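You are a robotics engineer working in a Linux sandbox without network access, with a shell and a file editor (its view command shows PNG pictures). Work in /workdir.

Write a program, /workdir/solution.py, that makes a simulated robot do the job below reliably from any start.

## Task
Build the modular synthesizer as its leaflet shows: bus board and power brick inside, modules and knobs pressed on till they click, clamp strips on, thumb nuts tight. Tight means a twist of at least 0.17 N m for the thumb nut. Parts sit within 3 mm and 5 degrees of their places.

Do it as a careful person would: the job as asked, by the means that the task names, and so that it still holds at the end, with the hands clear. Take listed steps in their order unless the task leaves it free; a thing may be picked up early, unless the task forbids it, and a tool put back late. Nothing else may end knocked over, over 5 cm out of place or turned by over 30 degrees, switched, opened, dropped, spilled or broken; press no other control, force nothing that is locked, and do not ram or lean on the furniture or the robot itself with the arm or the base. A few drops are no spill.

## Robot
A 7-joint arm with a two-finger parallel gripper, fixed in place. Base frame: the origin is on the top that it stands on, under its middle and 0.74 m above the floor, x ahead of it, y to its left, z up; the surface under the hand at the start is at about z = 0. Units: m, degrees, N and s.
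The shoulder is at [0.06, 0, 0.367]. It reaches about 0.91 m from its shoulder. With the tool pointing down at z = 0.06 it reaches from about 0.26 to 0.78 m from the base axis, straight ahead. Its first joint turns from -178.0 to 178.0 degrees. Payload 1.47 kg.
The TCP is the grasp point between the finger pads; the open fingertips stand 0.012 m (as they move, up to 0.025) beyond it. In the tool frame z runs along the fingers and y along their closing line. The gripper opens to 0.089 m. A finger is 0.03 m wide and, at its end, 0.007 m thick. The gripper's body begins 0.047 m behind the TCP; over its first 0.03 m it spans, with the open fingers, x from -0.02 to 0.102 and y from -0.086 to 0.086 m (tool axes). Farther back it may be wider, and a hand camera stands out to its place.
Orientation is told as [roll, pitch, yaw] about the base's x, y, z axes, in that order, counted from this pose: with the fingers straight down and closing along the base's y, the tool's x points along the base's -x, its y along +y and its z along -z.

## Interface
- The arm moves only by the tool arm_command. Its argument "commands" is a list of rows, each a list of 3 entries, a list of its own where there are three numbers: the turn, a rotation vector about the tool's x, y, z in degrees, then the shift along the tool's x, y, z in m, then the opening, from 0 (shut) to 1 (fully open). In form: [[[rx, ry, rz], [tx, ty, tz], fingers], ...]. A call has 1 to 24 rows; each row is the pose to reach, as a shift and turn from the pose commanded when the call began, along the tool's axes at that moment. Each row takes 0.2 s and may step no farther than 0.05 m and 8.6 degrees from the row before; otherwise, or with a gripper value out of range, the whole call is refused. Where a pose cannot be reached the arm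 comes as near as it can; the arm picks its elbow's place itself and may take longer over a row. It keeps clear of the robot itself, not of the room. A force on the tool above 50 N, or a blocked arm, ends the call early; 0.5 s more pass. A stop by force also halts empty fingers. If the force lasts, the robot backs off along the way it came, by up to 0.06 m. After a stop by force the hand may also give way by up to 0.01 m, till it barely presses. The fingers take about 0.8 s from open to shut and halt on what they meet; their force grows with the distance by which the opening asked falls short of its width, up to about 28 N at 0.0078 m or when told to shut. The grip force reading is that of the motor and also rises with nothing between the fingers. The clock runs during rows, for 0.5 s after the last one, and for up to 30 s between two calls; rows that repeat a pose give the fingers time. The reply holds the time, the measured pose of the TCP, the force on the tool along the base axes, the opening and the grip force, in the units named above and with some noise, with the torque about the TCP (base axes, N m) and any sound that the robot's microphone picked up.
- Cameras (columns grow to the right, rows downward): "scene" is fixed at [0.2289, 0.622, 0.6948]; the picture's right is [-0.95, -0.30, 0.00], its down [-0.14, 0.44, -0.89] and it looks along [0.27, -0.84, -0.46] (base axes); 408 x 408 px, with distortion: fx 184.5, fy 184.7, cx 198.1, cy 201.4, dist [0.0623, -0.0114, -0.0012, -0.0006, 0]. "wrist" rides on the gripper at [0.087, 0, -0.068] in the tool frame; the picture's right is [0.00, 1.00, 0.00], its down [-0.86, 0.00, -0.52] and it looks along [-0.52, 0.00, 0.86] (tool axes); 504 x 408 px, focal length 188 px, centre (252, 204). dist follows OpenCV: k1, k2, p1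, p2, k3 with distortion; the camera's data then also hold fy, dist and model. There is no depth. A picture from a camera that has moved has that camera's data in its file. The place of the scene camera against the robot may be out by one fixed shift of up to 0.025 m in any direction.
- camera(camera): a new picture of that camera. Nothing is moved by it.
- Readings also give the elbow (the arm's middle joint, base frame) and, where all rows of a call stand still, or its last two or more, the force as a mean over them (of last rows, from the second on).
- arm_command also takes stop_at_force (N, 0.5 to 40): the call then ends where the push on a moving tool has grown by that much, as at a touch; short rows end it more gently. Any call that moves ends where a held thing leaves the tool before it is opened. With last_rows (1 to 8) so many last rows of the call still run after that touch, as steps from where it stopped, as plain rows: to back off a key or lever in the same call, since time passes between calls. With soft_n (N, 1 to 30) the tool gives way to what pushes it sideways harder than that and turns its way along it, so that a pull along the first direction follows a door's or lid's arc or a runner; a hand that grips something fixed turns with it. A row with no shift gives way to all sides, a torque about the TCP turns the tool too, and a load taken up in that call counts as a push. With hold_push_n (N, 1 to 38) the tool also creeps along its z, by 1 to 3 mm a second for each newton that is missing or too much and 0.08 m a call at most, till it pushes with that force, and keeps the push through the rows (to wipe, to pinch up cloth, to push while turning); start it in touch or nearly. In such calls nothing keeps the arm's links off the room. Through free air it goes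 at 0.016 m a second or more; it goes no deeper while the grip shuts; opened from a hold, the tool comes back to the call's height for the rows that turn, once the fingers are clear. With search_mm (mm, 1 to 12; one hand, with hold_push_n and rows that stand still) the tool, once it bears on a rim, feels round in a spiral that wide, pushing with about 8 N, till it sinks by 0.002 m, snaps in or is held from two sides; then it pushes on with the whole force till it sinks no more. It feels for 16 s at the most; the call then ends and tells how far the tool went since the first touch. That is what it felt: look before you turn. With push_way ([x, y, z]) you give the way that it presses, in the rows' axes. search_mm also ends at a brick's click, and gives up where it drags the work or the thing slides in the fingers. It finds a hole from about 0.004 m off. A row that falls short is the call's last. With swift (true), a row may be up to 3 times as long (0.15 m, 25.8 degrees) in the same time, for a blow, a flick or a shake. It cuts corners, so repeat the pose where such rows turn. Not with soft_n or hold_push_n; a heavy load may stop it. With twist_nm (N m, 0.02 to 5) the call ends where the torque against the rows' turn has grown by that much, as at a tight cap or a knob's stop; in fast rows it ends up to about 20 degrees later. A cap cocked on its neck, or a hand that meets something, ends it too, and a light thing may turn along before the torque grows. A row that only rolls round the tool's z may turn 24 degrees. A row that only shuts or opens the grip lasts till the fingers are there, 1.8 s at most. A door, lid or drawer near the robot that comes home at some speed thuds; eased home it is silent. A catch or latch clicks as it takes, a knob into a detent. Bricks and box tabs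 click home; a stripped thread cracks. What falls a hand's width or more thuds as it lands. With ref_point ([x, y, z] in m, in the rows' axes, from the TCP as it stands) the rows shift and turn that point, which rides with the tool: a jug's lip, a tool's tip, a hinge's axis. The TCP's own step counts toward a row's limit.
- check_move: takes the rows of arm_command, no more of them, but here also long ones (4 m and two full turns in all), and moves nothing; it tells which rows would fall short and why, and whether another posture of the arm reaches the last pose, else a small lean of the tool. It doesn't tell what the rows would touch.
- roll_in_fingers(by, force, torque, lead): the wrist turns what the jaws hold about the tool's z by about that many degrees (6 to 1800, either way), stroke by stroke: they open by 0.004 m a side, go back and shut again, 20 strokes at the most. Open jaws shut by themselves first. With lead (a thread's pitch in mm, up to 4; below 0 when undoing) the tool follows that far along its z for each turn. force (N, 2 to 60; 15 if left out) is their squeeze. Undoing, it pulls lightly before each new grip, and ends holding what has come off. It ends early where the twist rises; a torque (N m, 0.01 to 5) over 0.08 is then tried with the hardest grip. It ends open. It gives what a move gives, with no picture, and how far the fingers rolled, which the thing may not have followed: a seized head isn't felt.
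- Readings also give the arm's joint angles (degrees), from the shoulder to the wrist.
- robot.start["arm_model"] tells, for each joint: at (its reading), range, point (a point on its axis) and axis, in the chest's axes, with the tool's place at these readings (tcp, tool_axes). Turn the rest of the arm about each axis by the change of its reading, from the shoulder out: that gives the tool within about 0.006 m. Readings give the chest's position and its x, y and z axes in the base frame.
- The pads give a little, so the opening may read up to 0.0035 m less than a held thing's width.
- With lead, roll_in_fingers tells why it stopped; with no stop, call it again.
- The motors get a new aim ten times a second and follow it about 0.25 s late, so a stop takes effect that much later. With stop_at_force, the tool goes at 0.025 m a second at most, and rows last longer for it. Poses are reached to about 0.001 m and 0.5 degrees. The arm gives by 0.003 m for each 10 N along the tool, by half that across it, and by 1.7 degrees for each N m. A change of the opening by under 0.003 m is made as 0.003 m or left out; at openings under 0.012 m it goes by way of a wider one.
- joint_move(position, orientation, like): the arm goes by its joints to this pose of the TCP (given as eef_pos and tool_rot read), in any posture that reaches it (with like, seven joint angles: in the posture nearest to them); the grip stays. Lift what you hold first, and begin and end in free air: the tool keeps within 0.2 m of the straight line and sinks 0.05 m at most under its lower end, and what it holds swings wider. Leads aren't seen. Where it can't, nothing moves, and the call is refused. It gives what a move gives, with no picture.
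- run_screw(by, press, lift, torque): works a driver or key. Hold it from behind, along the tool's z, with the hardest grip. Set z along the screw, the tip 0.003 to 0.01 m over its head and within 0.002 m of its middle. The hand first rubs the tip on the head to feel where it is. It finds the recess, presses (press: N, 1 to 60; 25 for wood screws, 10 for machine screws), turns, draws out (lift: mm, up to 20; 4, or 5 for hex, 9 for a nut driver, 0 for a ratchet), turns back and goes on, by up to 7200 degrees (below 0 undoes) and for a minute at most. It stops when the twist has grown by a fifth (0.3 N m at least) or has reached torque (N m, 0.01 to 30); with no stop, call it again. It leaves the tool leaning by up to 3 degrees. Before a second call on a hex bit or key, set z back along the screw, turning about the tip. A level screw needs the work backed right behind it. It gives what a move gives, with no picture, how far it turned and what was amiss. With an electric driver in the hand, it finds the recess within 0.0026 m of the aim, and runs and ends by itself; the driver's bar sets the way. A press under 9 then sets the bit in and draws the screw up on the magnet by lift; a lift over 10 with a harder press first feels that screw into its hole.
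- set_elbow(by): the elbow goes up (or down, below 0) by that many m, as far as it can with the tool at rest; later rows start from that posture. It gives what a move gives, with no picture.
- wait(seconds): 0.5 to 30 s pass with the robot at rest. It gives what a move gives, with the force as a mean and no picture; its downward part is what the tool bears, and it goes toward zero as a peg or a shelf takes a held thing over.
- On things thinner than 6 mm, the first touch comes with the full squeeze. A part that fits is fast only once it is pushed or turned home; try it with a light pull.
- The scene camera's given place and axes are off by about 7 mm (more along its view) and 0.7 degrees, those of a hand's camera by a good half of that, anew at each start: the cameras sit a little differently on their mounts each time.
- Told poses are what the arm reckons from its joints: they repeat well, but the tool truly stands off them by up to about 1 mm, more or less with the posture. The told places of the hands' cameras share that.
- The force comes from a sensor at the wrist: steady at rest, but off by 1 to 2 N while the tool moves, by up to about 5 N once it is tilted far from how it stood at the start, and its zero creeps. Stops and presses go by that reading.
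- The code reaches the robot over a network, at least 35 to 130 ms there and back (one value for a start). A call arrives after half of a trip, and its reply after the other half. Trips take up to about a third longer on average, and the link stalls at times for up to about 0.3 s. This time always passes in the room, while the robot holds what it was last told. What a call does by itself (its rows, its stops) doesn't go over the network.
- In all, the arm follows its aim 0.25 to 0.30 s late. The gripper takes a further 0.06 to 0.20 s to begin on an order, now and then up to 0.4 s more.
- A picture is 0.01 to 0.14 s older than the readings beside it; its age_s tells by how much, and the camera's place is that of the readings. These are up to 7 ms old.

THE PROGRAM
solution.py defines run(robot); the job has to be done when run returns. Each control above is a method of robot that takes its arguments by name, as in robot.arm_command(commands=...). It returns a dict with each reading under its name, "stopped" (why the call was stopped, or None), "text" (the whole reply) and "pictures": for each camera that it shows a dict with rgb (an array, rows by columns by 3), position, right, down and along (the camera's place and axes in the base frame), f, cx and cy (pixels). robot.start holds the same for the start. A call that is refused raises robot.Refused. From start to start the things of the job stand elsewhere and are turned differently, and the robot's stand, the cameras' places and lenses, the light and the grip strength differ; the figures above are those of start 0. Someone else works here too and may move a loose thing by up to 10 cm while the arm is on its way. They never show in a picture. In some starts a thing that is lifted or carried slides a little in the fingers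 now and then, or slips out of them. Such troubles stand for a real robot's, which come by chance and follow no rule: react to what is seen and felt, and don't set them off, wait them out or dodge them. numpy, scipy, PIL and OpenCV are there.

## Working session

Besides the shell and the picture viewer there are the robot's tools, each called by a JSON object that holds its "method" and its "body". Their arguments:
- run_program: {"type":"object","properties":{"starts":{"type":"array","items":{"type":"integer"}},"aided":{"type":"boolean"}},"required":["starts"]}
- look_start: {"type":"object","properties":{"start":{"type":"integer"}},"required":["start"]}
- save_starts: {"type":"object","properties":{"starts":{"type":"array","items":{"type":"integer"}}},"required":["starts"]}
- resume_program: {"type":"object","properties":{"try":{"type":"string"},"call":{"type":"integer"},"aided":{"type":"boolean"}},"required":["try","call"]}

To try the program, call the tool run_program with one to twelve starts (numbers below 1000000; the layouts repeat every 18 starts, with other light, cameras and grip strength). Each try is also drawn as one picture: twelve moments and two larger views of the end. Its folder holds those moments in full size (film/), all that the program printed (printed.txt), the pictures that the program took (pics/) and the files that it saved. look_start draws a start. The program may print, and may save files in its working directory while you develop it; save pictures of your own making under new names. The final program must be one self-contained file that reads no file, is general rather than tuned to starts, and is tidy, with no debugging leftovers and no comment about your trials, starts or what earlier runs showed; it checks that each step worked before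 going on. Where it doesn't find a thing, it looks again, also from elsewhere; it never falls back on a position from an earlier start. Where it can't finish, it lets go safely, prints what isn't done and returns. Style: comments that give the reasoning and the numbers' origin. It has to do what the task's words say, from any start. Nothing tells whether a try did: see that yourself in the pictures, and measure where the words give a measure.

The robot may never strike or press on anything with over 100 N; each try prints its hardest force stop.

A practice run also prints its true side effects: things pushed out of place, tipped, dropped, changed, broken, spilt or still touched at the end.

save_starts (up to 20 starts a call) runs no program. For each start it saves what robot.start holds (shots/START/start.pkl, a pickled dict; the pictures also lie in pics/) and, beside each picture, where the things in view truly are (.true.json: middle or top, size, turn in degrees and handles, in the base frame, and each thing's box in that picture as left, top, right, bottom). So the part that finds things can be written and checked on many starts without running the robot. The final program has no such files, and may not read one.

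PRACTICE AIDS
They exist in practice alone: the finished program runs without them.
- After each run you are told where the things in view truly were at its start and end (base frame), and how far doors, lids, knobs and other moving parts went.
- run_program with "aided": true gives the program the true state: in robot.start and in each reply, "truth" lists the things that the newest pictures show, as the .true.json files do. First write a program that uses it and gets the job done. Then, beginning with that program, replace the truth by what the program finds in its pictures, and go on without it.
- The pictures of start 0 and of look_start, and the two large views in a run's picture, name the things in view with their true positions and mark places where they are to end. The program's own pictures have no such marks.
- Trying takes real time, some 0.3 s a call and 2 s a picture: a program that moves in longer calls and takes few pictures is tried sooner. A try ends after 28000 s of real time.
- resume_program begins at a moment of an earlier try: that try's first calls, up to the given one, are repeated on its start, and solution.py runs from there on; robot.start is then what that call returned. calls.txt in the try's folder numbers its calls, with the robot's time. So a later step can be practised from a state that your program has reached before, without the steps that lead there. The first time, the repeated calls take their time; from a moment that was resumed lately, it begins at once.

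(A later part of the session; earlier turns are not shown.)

```bash
cd /workdir; cat dev/src/50_job.py
```

```text
# ----------------------------------------------------------------------------------------------
# The job
# ----------------------------------------------------------------------------------------------

STANDOFF = shift(z=-32)     # back along the tool from a grasp: the fingers are above any handle
LEANS = (0, 10, -10, 18, -18, 25, -25, 32, -32, 39, -39, 46, -46, 55, 67, 79, 90)
STEEP_LEANS = (50, 55, 45, 60, -30, -25, 0)     # to turn a fallen part; beyond -32 the camera meets the table
STEEPEST = 62               # at this lean the gripper's body is about to meet the table
MARGINS = ((1.5, 10), (0.3, 6))     # room round the hand and play between the jaws: as a rule, and if need be
RELEASE = 5.0               # how much wider than a part the jaws open to let it go
THREAD_PITCH = 1.0          # of the M6 studs
TWISTS = (0.24, 0.24, 0.22, 0.2)    # N m; the task asks for 0.17, and a weak grip slips not far above that
TRIES = 14                  # a part that lies on its head needs three even if all goes well

# A hold taken with a lean: the tool's pose in the part's frame, and the openings before and after.
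Grasp = namedtuple("Grasp", "tool opening width poor")


def grasp_of(hold, lean, play):
    """A leaning finger leads with one corner: that stays at the hold's depth, and it moves toward
    the middle of the handle as the lean grows."""
    slant = np.radians(lean)
    ahead = turn(z=hold.heading)[:3, 0] * np.cos(slant) * lean / 50
    tips = hold.spot + FINGER_HALF_WIDTH * (abs(np.sin(slant)) * UP + ahead)
    tool = shift(*tips) @ hand(hold.heading, lean) @ shift(z=-tip_reach(hold.width))
    return Grasp(tool, hold.width + play, hold.width, hold.poor)


def suits(shape, grasp):
    """Whether the open fingers clear the part; or, if it is round, cover 3 mm of it where it has the hold's width."""
    if shape.symmetry:
        return clearance(grasp.tool, gripper_blocks(grasp.opening), np.eye(4), shape.bulk) >= 0
    frame, _, low, high, _ = min(shape.barrels, key=lambda barrel: abs(2 * barrel[1] - grasp.width))
    x, _, z = apply(inv(grasp.tool) @ frame, np.arange(low + 0.5, high)[:, None] * UP).T
    return np.sum((np.abs(x) < FINGER_HALF_WIDTH) & (z < tip_reach(grasp.width))) >= 3


def set_down(shape, tool, opening):
    """The lie and the pose in which a held thing is left on a table at the origin, so that it or a
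    finger just touches. `tool` is told in the thing's frame. A fallen one is turned a step toward
    upright, if the hand can lean that far and leaves it only a short way to drop. A tumbled one is
    turned till the hand leans by 55 degrees; the last 35 it falls by itself."""
    lies, righting = shape.part.lies, shape.righting
    if shape.tilts:
        righting = turn(*max(tilt_of(tool @ DOWN) - 55, 0) * unit(np.cross(UP, tool[:3, 2])))
    for lie, T in [(lies[lies.index(shape) - 1], righting)] * (shape is not shape.part) + [(shape, np.eye(4))]:
        T = shift(*-apply(T, shape.height / 2 * UP)) @ T
        T = shift(z=-min(lowest(T, shape.bulk), lowest(T @ tool, gripper_blocks(opening)))) @ T
        if lie is shape or lowest(T, shape.bulk) < 8 and tilt_of(T @ tool @ DOWN) < STEEPEST:
            return lie, T


class Builder:
    def __init__(self, robot):
        self.arm = Arm(robot)
        self.scene = Scene(self.arm)
        self.grasp = None       # the grasp on the arm's load
        self.vacated = []       # the parts that were taken up with a good hold, as they lay

    # -- planning

    def best_of(self, places, tool, blocks, least, others=None, calm=(True, False)):
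        """Of the places for a part, the one where the hand's blocks at `tool` on it have the most room and
        the easiest wrist; None if it has less room than `least` or no reach at each of them.
        `calm` tells which kinds of posture to try, and in which order."""
        kin, options = self.arm.kin, []
        for place in places:
            T = place @ tool
            room = self.scene.room(T, blocks, others, least)
            if room > least and tilt_of(T @ DOWN) < STEEPEST:
                hidden = self.scene.hidden(apply(place, 10 * UP), T @ STANDOFF)
                options.append((abs(kin.roll(T)) / 45 - min(room, 5) + 6 * hidden, place))
        for kind, (_, place) in product(calm, sorted(options, key=lambda option: option[0])):
            T = place @ tool
            if kin.reaches(T) and kin.is_calm(T) == kind and kin.reaches(T @ STANDOFF):
                return place
        return None

    def grasps(self, shape, place, others, turning, margins=MARGINS):
        """Ways to take a thing at this place, best first: its pose as taken, the grasp, and the
        room that is asked for the hand. If `turning`, only those fit to set it down less fallen."""
        def awkward(way):
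            lean, hold, calm = way
            slant = round(tilt_of(place @ hand(hold.heading, lean) @ DOWN))
            return max(abs(lean), slant - 5) + hold.poor + 16 * (not calm)

        if not shape.symmetry and tilt_of(place) < 1:       # so that some of its spins lie square to the case
            place = shift(*place[:3, 3]) @ turn(z=yaw_of(self.scene.case.pose))
        ways = product(STEEP_LEANS if turning else LEANS, shape.holds, (True, False))
        for (least, play), (lean, hold, calm) in product(margins, ways if turning else sorted(ways, key=awkward)):
            grasp = grasp_of(hold, lean, play)
            if suits(shape, grasp) and not (turning and set_down(shape, grasp.tool, hold.width + RELEASE)[0] is shape):
                origins = [place @ spin for spin in shape.spins()]
                origin = self.best_of(origins, grasp.tool, gripper_blocks(grasp.opening, play), least, others, [calm])
                if origin is not None:
                    yield origin, grasp, least

    def plans(self, thing, seat):
        """Ways to move the thing, best first: its pose as taken, the grasp, and the turn with
        which it goes into the seat. That is None where it has to be set down and taken anew."""
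        shape, target = thing.shape, self.scene.seat_pose(seat)
        places = [target @ spin for spin in shape.spins() if shape is seat.shape]
        others = self.scene.besides(thing)
        makeshifts = []
        for turning in [True] * (shape is not seat.shape and not shape.tilts) + [False]:
            for origin, grasp, least in self.grasps(shape, thing.pose, others, turning):
                blocks = gripper_blocks(grasp.width + RELEASE)
                place = self.best_of(places * (not grasp.poor), grasp.tool, blocks, least, others)
                if place is None:
                    makeshifts.append((origin, grasp, None))
                else:
                    yield origin, grasp, inv(target) @ place
        yield from makeshifts

    def slides(self, thing):
        """Ways to slide a thing that leaves the fingers no room to where it does: the tool's pose
        with shut fingertips on the thing's top, and the shift. Where none is sure to help, those
        come first that tend to roll it upright."""
        scene, shape, others = self.scene, thing.shape, self.scene.besides(thing)
        top = at_height(levelled(thing.pose @ shift(z=shape.height / 2)), -lowest(DOWN @ thing.pose, shape.bulk))
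        touches = [top @ turn(z=yaw) @ shift(aside, 0, tip_reach(0)) @ hand(0)
                   for aside in (0, 6, -6, 12, -12) for yaw in range(0, 360, 15)]
        raised = shift(z=3) @ thing.pose
        tightest, makeshifts = min(scene.room(raised, shape.bulk, others) - 1, 0), []
        for heading in (0, 180, 90, 270, 45, 135, 225, 315):
            for distance in (12, 20, 30, 45, 60):
                way = shift(*distance * (top @ turn(z=heading))[:3, 0])
                free = (T for T in touches if all(scene.room(end, gripper_blocks(0), others) > 1
                                                  and self.arm.kin.reaches(end) for end in (T, way @ T)))
                touch = next(free, None)
                if touch is None or scene.room(way @ raised, shape.bulk, others) < tightest:
                    break
                if any(self.grasps(shape, way @ thing.pose, others, False, MARGINS[:1])):
                    yield touch, way
                    break
                makeshifts.append((way[:3, 3] @ thing.pose[:3, 2] - distance / 10, touch, way))
        for _, touch, way in sorted(makeshifts, key=lambda makeshift: makeshift[0]):
            yield touch, way

    # -- taking and carrying

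    def take(self, thing, origin, grasp):
        """Closes the jaws on a thing. False if what they hold on the case turns out to be fast."""
        arm, scene, shape = self.arm, self.scene, thing.shape
        thing.pose = origin
        arm.opening = grasp.opening
        if not arm.travel(origin @ grasp.tool @ STANDOFF):
            raise Trouble(f"the hand did not get over the {shape.name}")
        # Close to the case the camera may be unable to see it once more. If it has been found
        # at this place again and again, it is this last look that errs.
        if scene.hidden(thing.centre, arm.tool) < 0.3:
            found = scene.confirm(thing, scene.snap()) and thing.shape is shape
            if not found or gap(thing.pose, origin)[0] > 8 or gap(thing.pose, origin)[1] > 12:
                if scene.visited(thing) < 4:
                    raise Trouble(f"the {shape.name} is not where it was")
                thing.shape, thing.pose = shape, origin
        goal, unloaded = thing.pose @ grasp.tool, arm.force[2]
        arm.through([goal @ STANDOFF, goal @ shift(z=-18), goal, goal], (48, 48, 3, 3), stop_at_force=4)
        if gap(arm.tool, goal)[0] < 2.5:
            if arm.stopped:     # closing lengthens the fingers by up to 2 mm
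                arm.through([arm.aim @ shift(z=-2)])
            arm.grip(0)
        if abs(arm.width - grasp.width) > 2.5:
            arm.grip(grasp.opening)
            arm.through([arm.aim @ STANDOFF])
            scene.lose(thing)
            raise Trouble(f"the fingers did not get hold of the {shape.name}")
        # The jaws centre and square the part; how it stands between them is what was seen.
        seen = inv(arm.tool) @ thing.pose @ grasp.tool
        scene.loose.remove(thing)
        self.grasp, arm.load = grasp, Thing(shape, shift(seen[0, 3], 0, seen[2, 3]) @ inv(grasp.tool))
        arm.clicks = 0
        return scene.floor_under(thing.centre) < 5 or self.pull() > unloaded - 4.5

    def slide(self, thing, touch, way):
        """The pads grip far better than the bench does, so a light push on its top takes a thing along."""
        arm = self.arm
        arm.opening = 0
        if arm.travel(touch @ STANDOFF) and arm.lower(touch, 12, 15):
            arm.send([arm.aim] * 3, hold_push_n=4)
            arm.through([way @ arm.aim], 3, hold_push_n=4)
            thing.pose = way @ thing.pose
        arm.through([arm.aim @ STANDOFF])
        self.scene.lose(thing)

    def pull(self):
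        """The upward force at a light pull on the load: the arm gives by 3 mm at 10 N, and no part weighs 3 N."""
        arm = self.arm
        arm.through([shift(z=3) @ arm.aim] * 3)
        force = arm.force[2]
        arm.through([shift(z=-3) @ arm.aim])
        return force

    def check_load(self, before):
        """Notices a load that has left the fingers since the tool was at `before`. The stop comes
        late, so the load is to be looked for some 50 mm back along the way."""
        arm, load = self.arm, self.arm.load
        if arm.width < self.grasp.width - 3:
            arm.load = None
            back = (before - arm.tool)[:2, 3]
            below = shift(*unit(back) * min(norm(back), 50)) @ levelled(arm.tool @ load.pose)
            self.scene.lose(Thing(load.shape.part, at_height(below, self.scene.floor_under(below[:3, 3]))))
            raise Trouble(f"the {load.shape.name} slipped out of the fingers")

    def measure_load(self, view):
        """Finds how the load now stands in the fingers. One picture does not tell a shift along the
        line of sight, so the load is taken to have slid straight down, and a long one to have swung."""
        arm, load = self.arm, self.arm.load
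        T = arm.tool @ load.pose
        pivot = levelled(inv(load.pose) @ shift(z=tip_reach(arm.width) - 5) @ DOWN)
        options = [(fit([view], load.shape, T, (0.5, 0.2, 0.3, 0.2, 0.5, 0.3), 2, pivot), 0.06)]
        slips = ((2, 0.7, 0.03), (2, 8, 0)) if load.shape.radius > 50 else ((0.5, 0.5, 0.03),)
        for sunk, (aside, swing, bonus) in product((0, 4, 8), slips):
            slack = (aside, 0.3, 3, 0.3, swing, 0.5)
            options.append((fit([view], load.shape, shift(z=-sunk) @ T, slack, 4, pivot), bonus))
        # The less a fit assumes, the likelier it is.
        T = max(options, key=lambda option: view.support(load.shape, option[0]) + option[1])[0]
        load.pose = inv(arm.tool) @ T
        return view.behind([(T, load.shape.bulk)])

    def carry(self, place):
        """Carries the load over this place. True if it got there."""
        arm, before = self.arm, self.arm.tool
        arrived = arm.travel(arm.overhead(place @ inv(arm.load.pose)))
        if not arrived:     # empty jaws need a moment to shut
            arm.send([arm.aim] * 4)
        self.check_load(before)
        return arrived

    def aim_at(self, seat, spin):
        """Carries the load over the seat and measures both there. Gives the tool's pose for the seat."""
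        arm, scene = self.arm, self.scene
        for _ in range(6):
            if self.carry(scene.seat_pose(seat, seat.proud) @ spin) and scene.track_case(self.measure_load(scene.snap())):
                goal = scene.seat_pose(seat, seat.proud) @ spin @ inv(arm.load.pose)
                if gap(goal, arm.tool)[1] < 3:
                    return goal
        raise Trouble(f"the {seat.shape.name} could not be brought over its seat")

    def let_go(self):
        """Opens and backs off. Gives the thing as it was left."""
        arm = self.arm
        thing = Thing(arm.load.shape, arm.tool @ arm.load.pose)
        arm.grip(self.grasp.width + RELEASE)
        arm.load = None
        self.scene.lose(thing)
        arm.through([arm.aim @ STANDOFF] * 2)
        return thing

    def put(self, seat, spin):
        """Sets the load into the seat. It is in if it comes to rest well down its guides. A nut or
        knob that stops early bears on the end of its stud or shaft, and is felt onto it. A nut has
        so short a way down its stud that the height alone does not tell, so it is always felt."""
        arm = self.arm
        for attempt in range(4):
            goal = self.aim_at(seat, spin)
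            touched = arm.lower(goal, seat.guided + 9, 6)
            early = arm.tool[2, 3] - goal[2, 3]
            doubtful = seat.shape is NUT or early > 1.5 and (attempt or seat.shape is KNOB)
            if touched and doubtful and early < seat.guided + 5:
                arm.send([arm.aim] * 4, hold_push_n=8, search_mm=4, push_way=(-UP @ arm.aim[:3, :3]).tolist())
            self.check_load(goal)
            if touched and arm.tool[2, 3] - goal[2, 3] < min(seat.guided / 2, 4):
                return self.let_go()
        raise Trouble(f"the {seat.shape.name} does not go into its seat")

    def bare_places(self):
        """Poses for the load on bare spots round the case where it can also be taken up again. A plain
        top is under 0.08 rough, the lines of the mat are under 0.14, and things are mostly over 0.25.
        Where the load or its like was taken from is nearly as good as a plain top; for an upright nut it is
        better, as brass shows best on the dark tray and the rim keeps it from rolling away."""
        arm, scene, shape = self.arm, self.scene, self.arm.load.shape
        tool, opening = inv(arm.load.pose), self.grasp.width + RELEASE
        lie, left = set_down(shape, tool, opening)
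        turns = [turn(z=yaw) for yaw in range(0, 360, 90 if shape.radius > 30 else 45)]
        spots = [grounded(scene.bench @ shift(x, y)) for x in range(-260, 301, 40) for y in range(-160, 201, 40)]
        # The hand leans most freely in the middle of the arm's reach, and away from the leaflets.
        spots.sort(key=lambda T: abs(arm.kin.polar(T)[0] - 470) + gap(T, arm.tool)[0]
                   + 3 * max((inv(scene.bench) @ T)[1, 3] - 120, 0))

        def plain(least, most):
            return ([spot @ way for way in turns if least <= scene.roughness(spot @ way, lie) < most] for spot in spots)

        former = ([T @ way for way in turns[::2]] for part, T in self.vacated
                  if part is shape.part and scene.room(shift(z=3) @ T, part.bulk) > 0)
        best = (former, plain(0, 0.08)) if lie is NUT else (plain(0, 0.08), former)
        for group in chain(*best, plain(0.08, 0.14), plain(0.14, 0.25)):
            places = [shift(z=0.5) @ T @ left for T in group if any(self.grasps(lie, T, None, lie is not lie.part))]
            place = self.best_of(places, tool, gripper_blocks(opening), 0)
            if place is not None:
                yield place

    def park(self):
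        """Sets the load down where it can be taken anew. An early touch shows that a spot is taken,
        unless it comes as early at the next spot: then the load hangs lower than was thought."""
        arm, expected = self.arm, 0
        for place in islice(self.bare_places(), 4):
            goal = place @ inv(arm.load.pose)
            if self.carry(place):
                arm.right_elbow(goal)
                arm.lower(goal, 15 + 25 * (arm.load.shape is not arm.load.shape.part), 5)
                self.check_load(goal)
                early = arm.tool[2, 3] - goal[2, 3]
                if early < 7 or abs(early - expected) < 3:
                    return self.let_go()
                expected = early
        raise Trouble("there is no free spot")

    # -- taking a part home

    def upright_over(self, place, tool, opening):
        places = [levelled(place) @ turn(z=yaw) for yaw in range(0, 360, 15)]
        place = self.best_of(places, tool, gripper_blocks(opening), -np.inf)
        if place is None:       # the reach is judged with a margin, so the arm may get there all the same
            place = min(places, key=lambda T: abs(self.arm.kin.roll(T @ tool)))
        return place @ tool

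    def press(self, seat):
        """Pushes on the part's top with shut fingertips, harder and harder till it clicks; held by
        its sides it would slip first."""
        arm, scene = self.arm, self.scene
        if arm.clicks:      # it has gone home already
            return
        top = scene.seat_pose(seat, seat.proud + seat.shape.height)
        goal = self.upright_over(top, shift(z=tip_reach(0)) @ hand(0), 0)
        if gap(at_height(goal, arm.aim[2, 3]), arm.aim)[0] < 3 and tilt_of(arm.aim @ DOWN) < 1.5:
            goal = shift(*goal[:3, 3]) @ pose(levelled(arm.aim @ DOWN)[:3, :3]) @ DOWN
        else:
            arm.travel(shift(z=15) @ goal)
        arm.grip(0)
        if not arm.lower(goal, 5, 4) or arm.tool[2, 3] > goal[2, 3] + 3:
            arm.through([shift(z=25) @ arm.aim])
            raise Trouble(f"the {seat.shape.name} does not stand at the height of its seat")
        for force in (15, 23, 30, 38):
            if not arm.clicks:
                arm.send([arm.aim] * 7, hold_push_n=force)
        for _ in range(3):      # each mm adds 3.3 N, and push fits take up to 45 N
            if not arm.clicks and not arm.stopped:
                arm.send([shift(z=-1) @ arm.aim] * 3)
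        arm.through([shift(z=40) @ arm.aim])
        if not arm.clicks:
            raise Trouble(f"the {seat.shape.name} did not click")

    def straddle(self, seat, grasp):
        """Brings the open, upright hand down round a nut on its stud."""
        arm, scene = self.arm, self.scene
        arm.opening = grasp.opening
        for _ in range(3):
            goal = self.upright_over(scene.seat_pose(seat), grasp.tool, grasp.opening)
            on_case = inv(scene.case.pose) @ goal
            if arm.travel(goal @ STANDOFF) and scene.track_case(scene.snap()):
                goal = scene.case.pose @ on_case
                if arm.through([goal @ STANDOFF, goal, goal], stop_at_force=4):
                    return
                arm.through([arm.aim @ STANDOFF])
        raise Trouble("the fingers did not get down to the nut")

    def tighten(self, seat):
        """Spins the nut down its six turns of thread, half a turn at a time, and twists it tight.
        Plain rows keep to the stud's axis more closely than roll_in_fingers, which is therefore left
        only the last twist. With its tips 6 mm over the strip the hand holds the nut's head all the way."""
        arm, scene = self.arm, self.scene
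        grasp = grasp_of(Hold((0, 0, 6), 0, 24), 0, 8)
        for twist in TWISTS:
            self.straddle(seat, grasp)
            arm.roll(-88, grasp.opening)
            for _ in range(14):
                if not (arm.roll(176, 0, twist_nm=0.1) and arm.roll(-176, grasp.opening)):
                    break
            reply = arm.call("roll_in_fingers", by=540, torque=twist, lead=THREAD_PITCH)
            arm.grip(grasp.opening)
            arm.through([arm.aim @ STANDOFF] * 2)
            if "torque" in str(reply["stopped"]):
                break
        else:
            raise Trouble("the nut does not come tight")
        if not scene.sits(seat, scene.snap()):
            raise Trouble("the nut is tight but not down on the strip")

    # -- the whole

    def bring(self, seat, choice):
        """Gets a part into the seat, by another plan for each choice. Gives the thing as it was
        left there, or None if it first had to be moved to where it can be taken to suit the seat."""
        arm, scene = self.arm, self.scene
        place = scene.seat_pose(seat)
        thing = scene.locate(seat.shape, place[:3, 3])
        plans = list(islice(self.plans(thing, seat), choice + 1))
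        if not plans:
            slides = list(islice(self.slides(thing), choice + 1))
            if not slides:
                raise Trouble(f"there is no way to take the {seat.shape.name}")
            self.slide(thing, *slides[-1])
            return None
        origin, grasp, spin = plans[-1]
        if not self.take(thing, origin, grasp):
            left = self.let_go()
            seats = [other for other in SEATS
                     if other.shape is thing.shape and gap(thing.pose, scene.seat_pose(other))[0] < other.proud + 5]
            if seat in seats:       # it is home already
                arm.clicks += 1
                return left
            if seats:
                left.view = thing.view
                scene.visits += [left.centre] * TRIES
            raise Trouble(f"what was taken for a loose {seat.shape.name} is fast")
        if spin is None:
            self.park()
            return None
        if tilt_of(thing.pose) < 1 and thing.pose[2, 3] < REST_HEIGHT + 3:
            self.vacated.append((thing.shape, levelled(thing.pose)))
        left = self.put(seat, spin)
        if not scene.sits(seat, scene.snap(), seat.proud):
            raise Trouble(f"the {seat.shape.name} is not seen in its seat")
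        return left

    def finish(self, seat, thing):
        scene = self.scene
        scene.loose.remove(thing)       # the hand is to go for it, not to keep clear of it
        try:
            if seat.finish:
                getattr(self, seat.finish)(seat)
        except Trouble:
            scene.lose(thing)
            raise
        scene.set_built(scene.built + [seat])

    def install(self, seat):
        """Fills one seat. After any trouble it starts over from what the camera shows."""
        troubles = 0
        for _ in range(TRIES):
            try:
                if self.arm.load:
                    self.park()
                thing = self.bring(seat, troubles // 2)
                if thing:
                    self.finish(seat, thing)
                    return
            except Trouble as trouble:
                troubles += 1
                print(f"Once more: {trouble}.")
        raise Trouble(f"the {seat.shape.name} could not be fitted")

    def review(self, seats):
        """Looks the case over, and counts as loose again what is no longer in its seat."""
        scene = self.scene
        view = scene.look(scene.case.centre, 190, yaw_of(scene.case.pose))
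        for seat in seats:
            if seat in scene.built and not scene.sits(seat, view):
                scene.set_built([other for other in scene.built if other is not seat])
                scene.lose(Thing(seat.shape, scene.seat_pose(seat)))

    def build(self):
        scene = self.scene
        scene.find_case()
        scene.survey(list(dict.fromkeys(seat.shape for seat in SEATS)), NEAR_BY)
        for step in STEPS:
            for _ in range(3):
                for seat in step:
                    if seat not in scene.built:
                        self.install(seat)
                self.review(step)
                if all(seat in scene.built for seat in step):
                    break
            else:
                raise Trouble("a part does not stay in its seat")

    def retire(self):
        """Sets down what is still held and takes the hand clear."""
        arm = self.arm
        if arm.load:
            with suppress(Trouble):
                self.park()
        if arm.load:
            arm.lower(shift(z=-lowest(arm.aim @ arm.load.pose, arm.load.shape.bulk)) @ arm.aim, TRAVEL_HEIGHT, 4)
            self.let_go()
        arm.through([arm.overhead(arm.aim, 2 * TRAVEL_HEIGHT)])


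def run(robot):
    builder = Builder(robot)
    for action in (builder.build, builder.retire):
        try:
            action()
        except Trouble as trouble:
            print(f"Stopped: {trouble}.")
    left = [seat.shape.name for seat in SEATS if seat not in builder.scene.built]
    print("Not fitted: " + ", ".join(left) if left else "The synthesizer is built.")
```

```bash
cd /workdir; cat dev/hooks.py; cat dev/mkres.py; cat /tmp/res.py; ls runs | tail -30; cat dev/lg.sh dev/tr.sh dev/br.sh dev/sub.py
```

```text
# ---- development hooks (not part of the final program)
import pickle as _pk, time as _tm, functools as _ft, traceback as _tb, builtins as _bi, os as _os
np.set_printoptions(precision=2, suppress=True, linewidth=200)
_LOG=open('log.txt','a',buffering=1); _T0=_tm.time(); _S=dict(n=0,t=0,calls=0,scene=None)
def log(*a): _bi.print(f"{_S['t']:6.1f}",*a,file=_LOG)
def print(*a): log('!!',*a); a[0].startswith('Once') or _bi.print(*a)
_STD=('time_s','eef_pos','tool_rot','ft_force','moment','width','finger_force','joint angles','elbow','joints allow','chest','mean force')
def _p(T): return f"[{T[0,3]:.1f} {T[1,3]:.1f} {T[2,3]:.1f} y{yaw_of(T):.1f}"+(f" T{min(tilt_of(T),180-tilt_of(T)):.1f}" if 0.3<tilt_of(T)<179.7 else '')+"]"
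def _c(T):
    sc=_S['scene']; return _p(inv(sc.case.pose)@T if sc and sc.case else T)
def _n(s): return s.name[:3]+('','/side/','/head/')[s.part.lies.index(s)]
_call=Arm.call
class _Cap(BaseException): pass
def _call2(self,control,**k):
    if _S['t']>3600: raise _Cap
    try: r=_call(self,control,**k)
    except Trouble as t: log('REFUSED',str(t)[:200]); raise
    _S['tr']=r.get('truth'); _S['tr']=_S['tr']['things'] if isinstance(_S['tr'],dict) else _S['tr']; _S['t']=r['time_s']; _S['calls']+=1
    ex=[l[:400 if control!='arm_command' else 160].replace('the force on the tool changed by as much as was asked','TOUCH').split('; the comm')[0] for l in r['text'].split('\n') if not l.startswith(_STD)]
    log(f"   #{_S['calls']} {control[:4]}{len(k.get('commands',''))}",*[f'{a[:6]}={v}' for a,v in k.items() if a in('hold_push_n','search_mm')],_c(self.tool),'F',r['ft_force'],'w',round(self.width,1),self.joints.round().astype(int),' | '.join(ex)); return r
Arm.call=_call2
_snap=Scene.snap
def _snap2(self):
    _S['scene']=self; arm=self.arm; cam=arm.robot.camera; got={}
    class R:
        def camera(s,**k): got['r']=cam(**k); return got['r']
    real=arm.robot; arm.robot=R()
    try: v=_snap(self)
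    finally: arm.robot=real
    _S['n']+=1; _S['calls']+=1; v.n=_S['n']; d=got['r']; p=dict(d['pictures']['wrist']); p['rgb']=cv2.imencode('.png',p['rgb'])[1]
    tag=_tb.extract_stack()[-2].name; tag=tag if tag!='look' else [f.name for f in _tb.extract_stack()[:-2] if f.name!='w'][-1]
    _pk.dump(dict(pic=p,tool=arm.tool,width=arm.width,tag=tag,truth=d.get('truth'),error=self.camera.error,case=self.case and self.case.pose,
        built=[SEATS.index(s) for s in self.built],loose=[(t.shape.name,t.pose) for t in self.loose],load=arm.load and (arm.load.shape.name,arm.load.pose)),open(f"v{v.n:03d}_{tag}.pkl",'wb'))
    tr=d.get('truth') or []; tr=tr['things'] if isinstance(tr,dict) else tr
    odd=[f"{t['name']} tilt {t['tilt']} "+_c(shift(*np.array(t['centre'])*1000)@turn(z=t['yaw'])) for t in tr if t.get('tilt',0)>8 and 'centre' in t and t['name'].split()[-1] in('module','nut','knob','strip','brick','board') and (self.built or t['tilt']>50)]
    log(f"   #{_S['calls']} v{v.n} {tag}",*odd); return v
Scene.snap=_snap2
def _hook(cls,name,after):
    f=getattr(cls,name)
    def w(self,*a,**k):
        pre=after(self,None,*a) if after.__name__=='both' else None
        r=f(self,*a,**k); after(self,(r,pre),*a); return r
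    setattr(cls,name,w)
_hook(Scene,'calibrate',lambda s,r,c: log('calibrated',s.camera.error[:3,3],turn_of(s.camera.error),_p(r[0])))
_hook(Scene,'survey',lambda s,r,*a: log('survey',*[f"{_n(t.shape)}{t.score:.2f}{_c(t.pose)}" for t in s.loose+list(s.trays.values())]))
_hook(Scene,'note',lambda s,r,v,shape,c,rad,*a: rad==160 and log('note',*[f"{_n(t.shape)}{t.score:.2f}{_c(t.pose)}" for t in s.loose if t.view and t.view.n==v.n]))
def both(s,r,t,v):
    if r is None: return t.pose,t.view
    log('confirm',_n(t.shape),r[0],getattr(r[1][1],'n',''),[round(float(x.support(t.shape,t.pose)),2) for x in (r[1][1],v) if x],_c(t.pose),'moved',np.round(gap(t.pose,r[1][0]),1))
_hook(Scene,'confirm',both)
def both(s,r,v):
    if r is None: return s.case.pose
    log('case',r[0],round(float(v.support(s.case.shape,s.case.pose)),2),_p(s.case.pose))
_hook(Scene,'track_case',both)
def _sits(s,r,seat,v,proud=0):
    P=s.seat_pose(seat,proud); T=fit([v],seat.shape,P,(3,3,.7,.5,.5,3 if seat.shape.symmetry else .01),3); log('sits' if seat not in s.built else 'review',seat.shape.name,r[0],round(float(v.support(seat.shape,T)),2),_p(inv(P)@T))
_hook(Scene,'sits',_sits)
def both(s,r,v):
    L=s.arm.load
    if r is None: return L.pose
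    D=L.pose@inv(r[1]); tip=np.array([0,0,20.]); log('load',L.shape.name,[round(float(v.support(L.shape,s.arm.tool@P)),2) for P in (r[1],L.pose)],apply(D,tip)-tip,turn_of(D))
_hook(Builder,'measure_load',both)
def both(s,r,goal,*a):
    if r: log('lowered',r[0],'off',s.tool[:3,3]-goal[:3,3])
_hook(Arm,'lower',both)
def both(s,r,t,origin,g):
    if r is None: log('take',_n(t.shape),'tool on part',_p(g.tool),'open',g.opening,'tool',_p(origin@g.tool))
_hook(Builder,'take',both)
def both(s,r,seat):
    log('=== done' if r else '=== install',seat.shape.name,np.round(seat.place),'real',round(_tm.time()-_T0),'cpu',round(_tm.process_time()))
_hook(Builder,'install',both)
_run=run
def run(robot):
    try: _run(robot)
    except _Cap: print('TIME CAP')
    except BaseException: log(_tb.format_exc()); raise
# mkres.py run n [count] : harness that resumes after view n of that run and installs the next seat(s)
exec(open('/workdir/dev/vt.py').read())
run,n=sys.argv[1].replace('_','_start'),int(sys.argv[2]); count=int(sys.argv[3]) if len(sys.argv)>3 else 1
v=getv(run,n); x=v.extra
import re
call=[re.search(r'#(\d+) ',l).group(1) for l in open(f'/workdir/runs/{run}/log.txt') if f' v{n} ' in l][0]; print(run,'call',call)
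open('/tmp/res.py','w').write(f'''
def run(robot):
    B=Builder(robot); sc=B.scene; by={{s.shape.name:s.shape for s in SEATS}}
    sc.camera.error=np.array({x['error'].tolist()}); sc.bench=np.array({x['case'].tolist()}); sc.case=Thing(CASE,sc.bench); sc.set_built([SEATS[k] for k in {x['built']}])
    B.arm.opening=B.arm.width if B.arm.width>1 else 0; sc.snap(); todo=[s for s in SEATS if s not in sc.built]; sc.upset.add(todo[0].shape)
    try:
        sc.survey(list(dict.fromkeys(s.shape for s in todo)),NEAR_BY)
        for n,T in {[(n,T.tolist()) for n,T in x['loose']]}:
            if by[n] is todo[0].shape and not any(t.shape.part is by[n] for t in sc.loose): sc.lose(Thing(by[n],np.array(T)))
        for seat in todo[:{count}]: B.install(seat)
    except BaseException: log(_tb.format_exc())
    B.retire()
''')

def run(robot):
    B=Builder(robot); sc=B.scene; by={s.shape.name:s.shape for s in SEATS}
    sc.camera.error=np.array([[0.9999942082612797, -0.00174441266535274, 0.002922407970879778, 1.4658253207348744], [0.001749411886486122, 0.9999970094864129, -0.0017089693623766572, 5.494749423632848], [-0.0029194180835786067, 0.0017140719597140497, 0.9999942694612645, -2.395919450403696], [0.0, 0.0, 0.0, 1.0]]); sc.bench=np.array([[-0.7044300744267236, -0.7097726501642995, 0.0010272886192104278, 472.7556456443288], [0.7097725892226446, -0.7044307172776682, -0.000485946348047667, -162.2415445233253], [0.0010685650861730427, 0.00038682608101332783, 0.999999354266911, -0.15433346460707353], [0.0, 0.0, 0.0, 1.0]]); sc.case=Thing(CASE,sc.bench); sc.set_built([SEATS[k] for k in [0, 1, 2, 3, 4, 5]])
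    B.arm.opening=B.arm.width if B.arm.width>1 else 0; sc.snap(); todo=[s for s in SEATS if s not in sc.built]; sc.upset.add(todo[0].shape)
    try:
        sc.survey(list(dict.fromkeys(s.shape for s in todo)),NEAR_BY)
        for n,T in [('clamp strip', [[-0.6473844400145009, -0.7621636220832753, -1.171349471446864e-07, 590.3316779940261], [0.7621636220832442, -0.647384440014509, 2.2414417144406217e-07, -16.84236499087928], [-2.4666587574005305e-07, 5.583145332450489e-08, 0.9999999999999682, 18.266194252420796], [0.0, 0.0, 0.0, 1.0]]), ('clamp strip', [[-0.649447731366479, -0.7604062363124439, 2.7942327324059766e-07, 554.5517178606669], [0.7604062363124521, -0.649447731366274, 5.75678994606185e-07, -47.04456139678905], [-2.562790867155761e-07, 5.863486165853112e-07, 0.9999999999997956, 18.070747598344138], [0.0, 0.0, 0.0, 1.0]]), ('thumb nut', [[0.9999999999999991, -2.264510494906072e-12, -4.261629222565002e-08, 200.92564065426106], [2.24757183472211e-12, 0.9999999999999213, -3.974691203565176e-07, 73.98476213838096], [4.261629222654674e-08, 3.974691203564214e-07, 0.9999999999999201, 1.8903065389403917], [0.0, 0.0, 0.0, 1.0]]), ('thumb nut', [[0.9999999999999974, 9.512373176130927e-13, -7.721026068086068e-08, 272.20296505847216], [-9.407811377579152e-13, 0.9999999999999913, 1.3542474488451676e-07, 2.383931367182116], [7.721026068098879e-08, -1.3542474488444373e-07, 0.9999999999999883, 2.074574737759331], [0.0, 0.0, 0.0, 1.0]]), ('thumb nut', [[0.9999999999999085, -1.727099924074835e-11, -4.2726716602623227e-07, 236.3630992911621], [1.704979675473352e-11, 0.9999999999998657, -5.177146844007343e-07, 38.03340932543422], [4.272671660351163e-07, 5.177146843934022e-07, 0.9999999999997745, 1.9123101409587449], [0.0, 0.0, 0.0, 1.0]]), ('thumb nut', [[0.9999999999999972, -2.8644584479152104e-12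, -7.71177976505955e-08, 307.8209623888392], [2.8384742123174776e-12, 0.9999999999999432, -3.369421377320416e-07, -33.487617993883276], [7.711779765155625e-08, 3.3694213773182166e-07, 0.9999999999999406, 2.0537452747553004], [0.0, 0.0, 0.0, 1.0]]), ('knob', [[0.9999999999998876, 2.3565114752766872e-11, 4.7451449968693344e-07, 276.4902652741179], [-2.328456802962755e-11, 0.999999999999825, -5.91228978930915e-07, 77.24536669543194], [-4.74514499700783e-07, 5.912289789197996e-07, 0.9999999999997125, 2.4169526992170027], [0.0, 0.0, 0.0, 1.0]]), ('knob', [[0.9999999999993747, 2.8066987254171644e-11, 1.1180107495042189e-06, 312.0250130336373], [-2.760915366855845e-11, 0.9999999999999161, -4.095073198814258e-07, 41.48459396594635], [-1.1180107495156189e-06, 4.095073198503025e-07, 0.9999999999992911, 2.604166908637467], [0.0, 0.0, 0.0, 1.0]]), ('knob', [[0.9999999999999967, 2.5134874529647472e-11, -8.432281493189017e-08, 347.49285296690243], [-2.5085240971714426e-11, 0.9999999999998268, 5.886136269153445e-07, 5.819808599534499], [8.43228149466703e-08, -5.886136269132269e-07, 0.9999999999998237, 2.7385762349195275], [0.0, 0.0, 0.0, 1.0]]), ('knob', [[0.999999999999921, 3.735888874895628e-11, 3.977430457106172e-07, 280.23337189298906], [-3.710791973787357e-11, 0.999999999999801, -6.309827759020111e-07, 152.17999275506628], [-3.977430457341108e-07, 6.30982775887202e-07, 0.9999999999997219, 2.31649493248446], [0.0, 0.0, 0.0, 1.0]]), ('knob', [[0.9999999999999992, 2.508014525443716e-11, 4.728697192750455e-08, 315.7612348855139], [-2.50467845357833e-11, 0.9999999999997518, -7.054949236078488e-07, 116.41702494034762], [-4.72869719451867e-08, 7.054949236066635e-07, 0.9999999999997505, 2.423262146327364], [0.0, 0.0, 0.0, 1.0]]), ('knob', [[0.9999999999998348, 4.162951733087413e-11, 5.74864712156366e-07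, 351.4131331069038], [-4.081768364805066e-11, 0.9999999999990028, -1.412216936648359e-06, 80.52832436122397], [-5.748647122145827e-07, 1.4122169366246608e-06, 0.9999999999988378, 2.9529858125083877], [0.0, 0.0, 0.0, 1.0]]), ('knob', [[0.9999999999996952, 4.0815876965192736e-11, -7.806286693450413e-07, 386.71062235959084], [-4.081576661457133e-11, 0.9999999999999997, 1.4136123637865266e-10, 44.6960563137165], [7.80628669345047e-07, -1.4136120451665245e-10, 0.9999999999996952, 3.2583210666695415], [0.0, 0.0, 0.0, 1.0]]), ('white module', [[0.7097682815180172, -0.7044352252295716, -2.5929888862669637e-06, 373.21722250746177], [0.7044352252215353, 0.7097682815225007, -3.4177055670098204e-06, -345.9068132314748], [4.247973456677567e-06, 5.991862969367134e-07, 0.9999999999907978, 1.3385192427099568], [0.0, 0.0, 0.0, 1.0]])]:
            if by[n] is todo[0].shape and not any(t.shape.part is by[n] for t in sc.loose): sc.lose(Thing(by[n],np.array(T)))
        for seat in todo[:1]: B.install(seat)
    except BaseException: log(_tb.format_exc())
    B.retire()
039_start157
040_start145
040_start147
040_start148
040_start149
040_start150
040_start151
040_start152
040_start153
041_start140
041_start146
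041_start148
041_start152
041_start153
041_start154
041_start155
041_start157
042_start158
042_start159
042_start160
042_start161
042_start162
042_start163
042_start164
042_start165
042_start166
042_start167
042_start168
042_start169
043_start160
#!/bin/bash
# lg.sh run t0 t1 [width]
awk -v a=$2 -v b=$3 '$1+0>=a && $1+0<=b' runs/$1/log.txt | sed 's/  */ /g; s/\[ /[/g; s/out of reach, approached as far as the arm can/OOR/; s/thumb nut/nut/g' | cut -c1-${4:-200}
#!/bin/bash
# tr.sh run-prefix : trouble overview
for d in runs/$1*; do echo "## $d $(grep '=== done' $d/log.txt | tail -1 | cut -c1-70)"; grep -a '!!\|REFUSED\|left the tool\|Traceback\|Error\|heard: [^s]\|force above\|blocked\|out of reach' $d/log.txt | sed 's/ F \[.*\] stopped/ stopped/; s/ F \[.*\] heard/ heard/; s/ F \[.*\] out of/ out of/; s/Once more: //; s/  */ /g' | cut -c1-120 | awk '{k=$0; sub(/^ *[0-9.]+ /,"",k); if(k==p){n++} else {if(n)print "     x"n+1; print; n=0}; p=k} END{if(n)print "     x"n+1}' | head -${2:-14}; done
#!/bin/bash
# br.sh run t0 t1 [n] : brief log of nut/knob handling
grep -av "^ *[0-9.]* *#" runs/${1/_/_start}/log.txt | awk -v a=$2 -v b=$3 '$1>=a && $1<=b' | grep -av " case True\| load \|=== \|LIES\| review " | sed "s/${5:-kno}[^ ]*0\.[^]]*\]//g; s/tra0[^]]*\]//g; s/thumb nut/nut/g; s/Once more: //; s/tool on part//; s/ moved.*//; s/ y-\?[0-9.]*//g; s/\.[0-9]\([] ]\)/\1/g; s/  */ /g" | cut -c1-150 | head -${4:-60}
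def sub(p,*pairs):
    p=p if '/' in p else __import__('glob').glob(f'/workdir/dev/src/{p}*')[0]
    s=open(p).read()
    for a,b in zip(pairs[::2],pairs[1::2]):
        assert s.count(a)==1,(p,a,s.count(a)); s=s.replace(a,b)
    open(p,'w').write(s)
def cut(p,a,b,new=''):
    p=__import__('glob').glob(f'/workdir/dev/src/{p}*')[0]; s=open(p).read(); i=s.index(a); j=s.index(b,i) if b else len(s); open(p,'w').write(s[:i]+new+s[j:])
```

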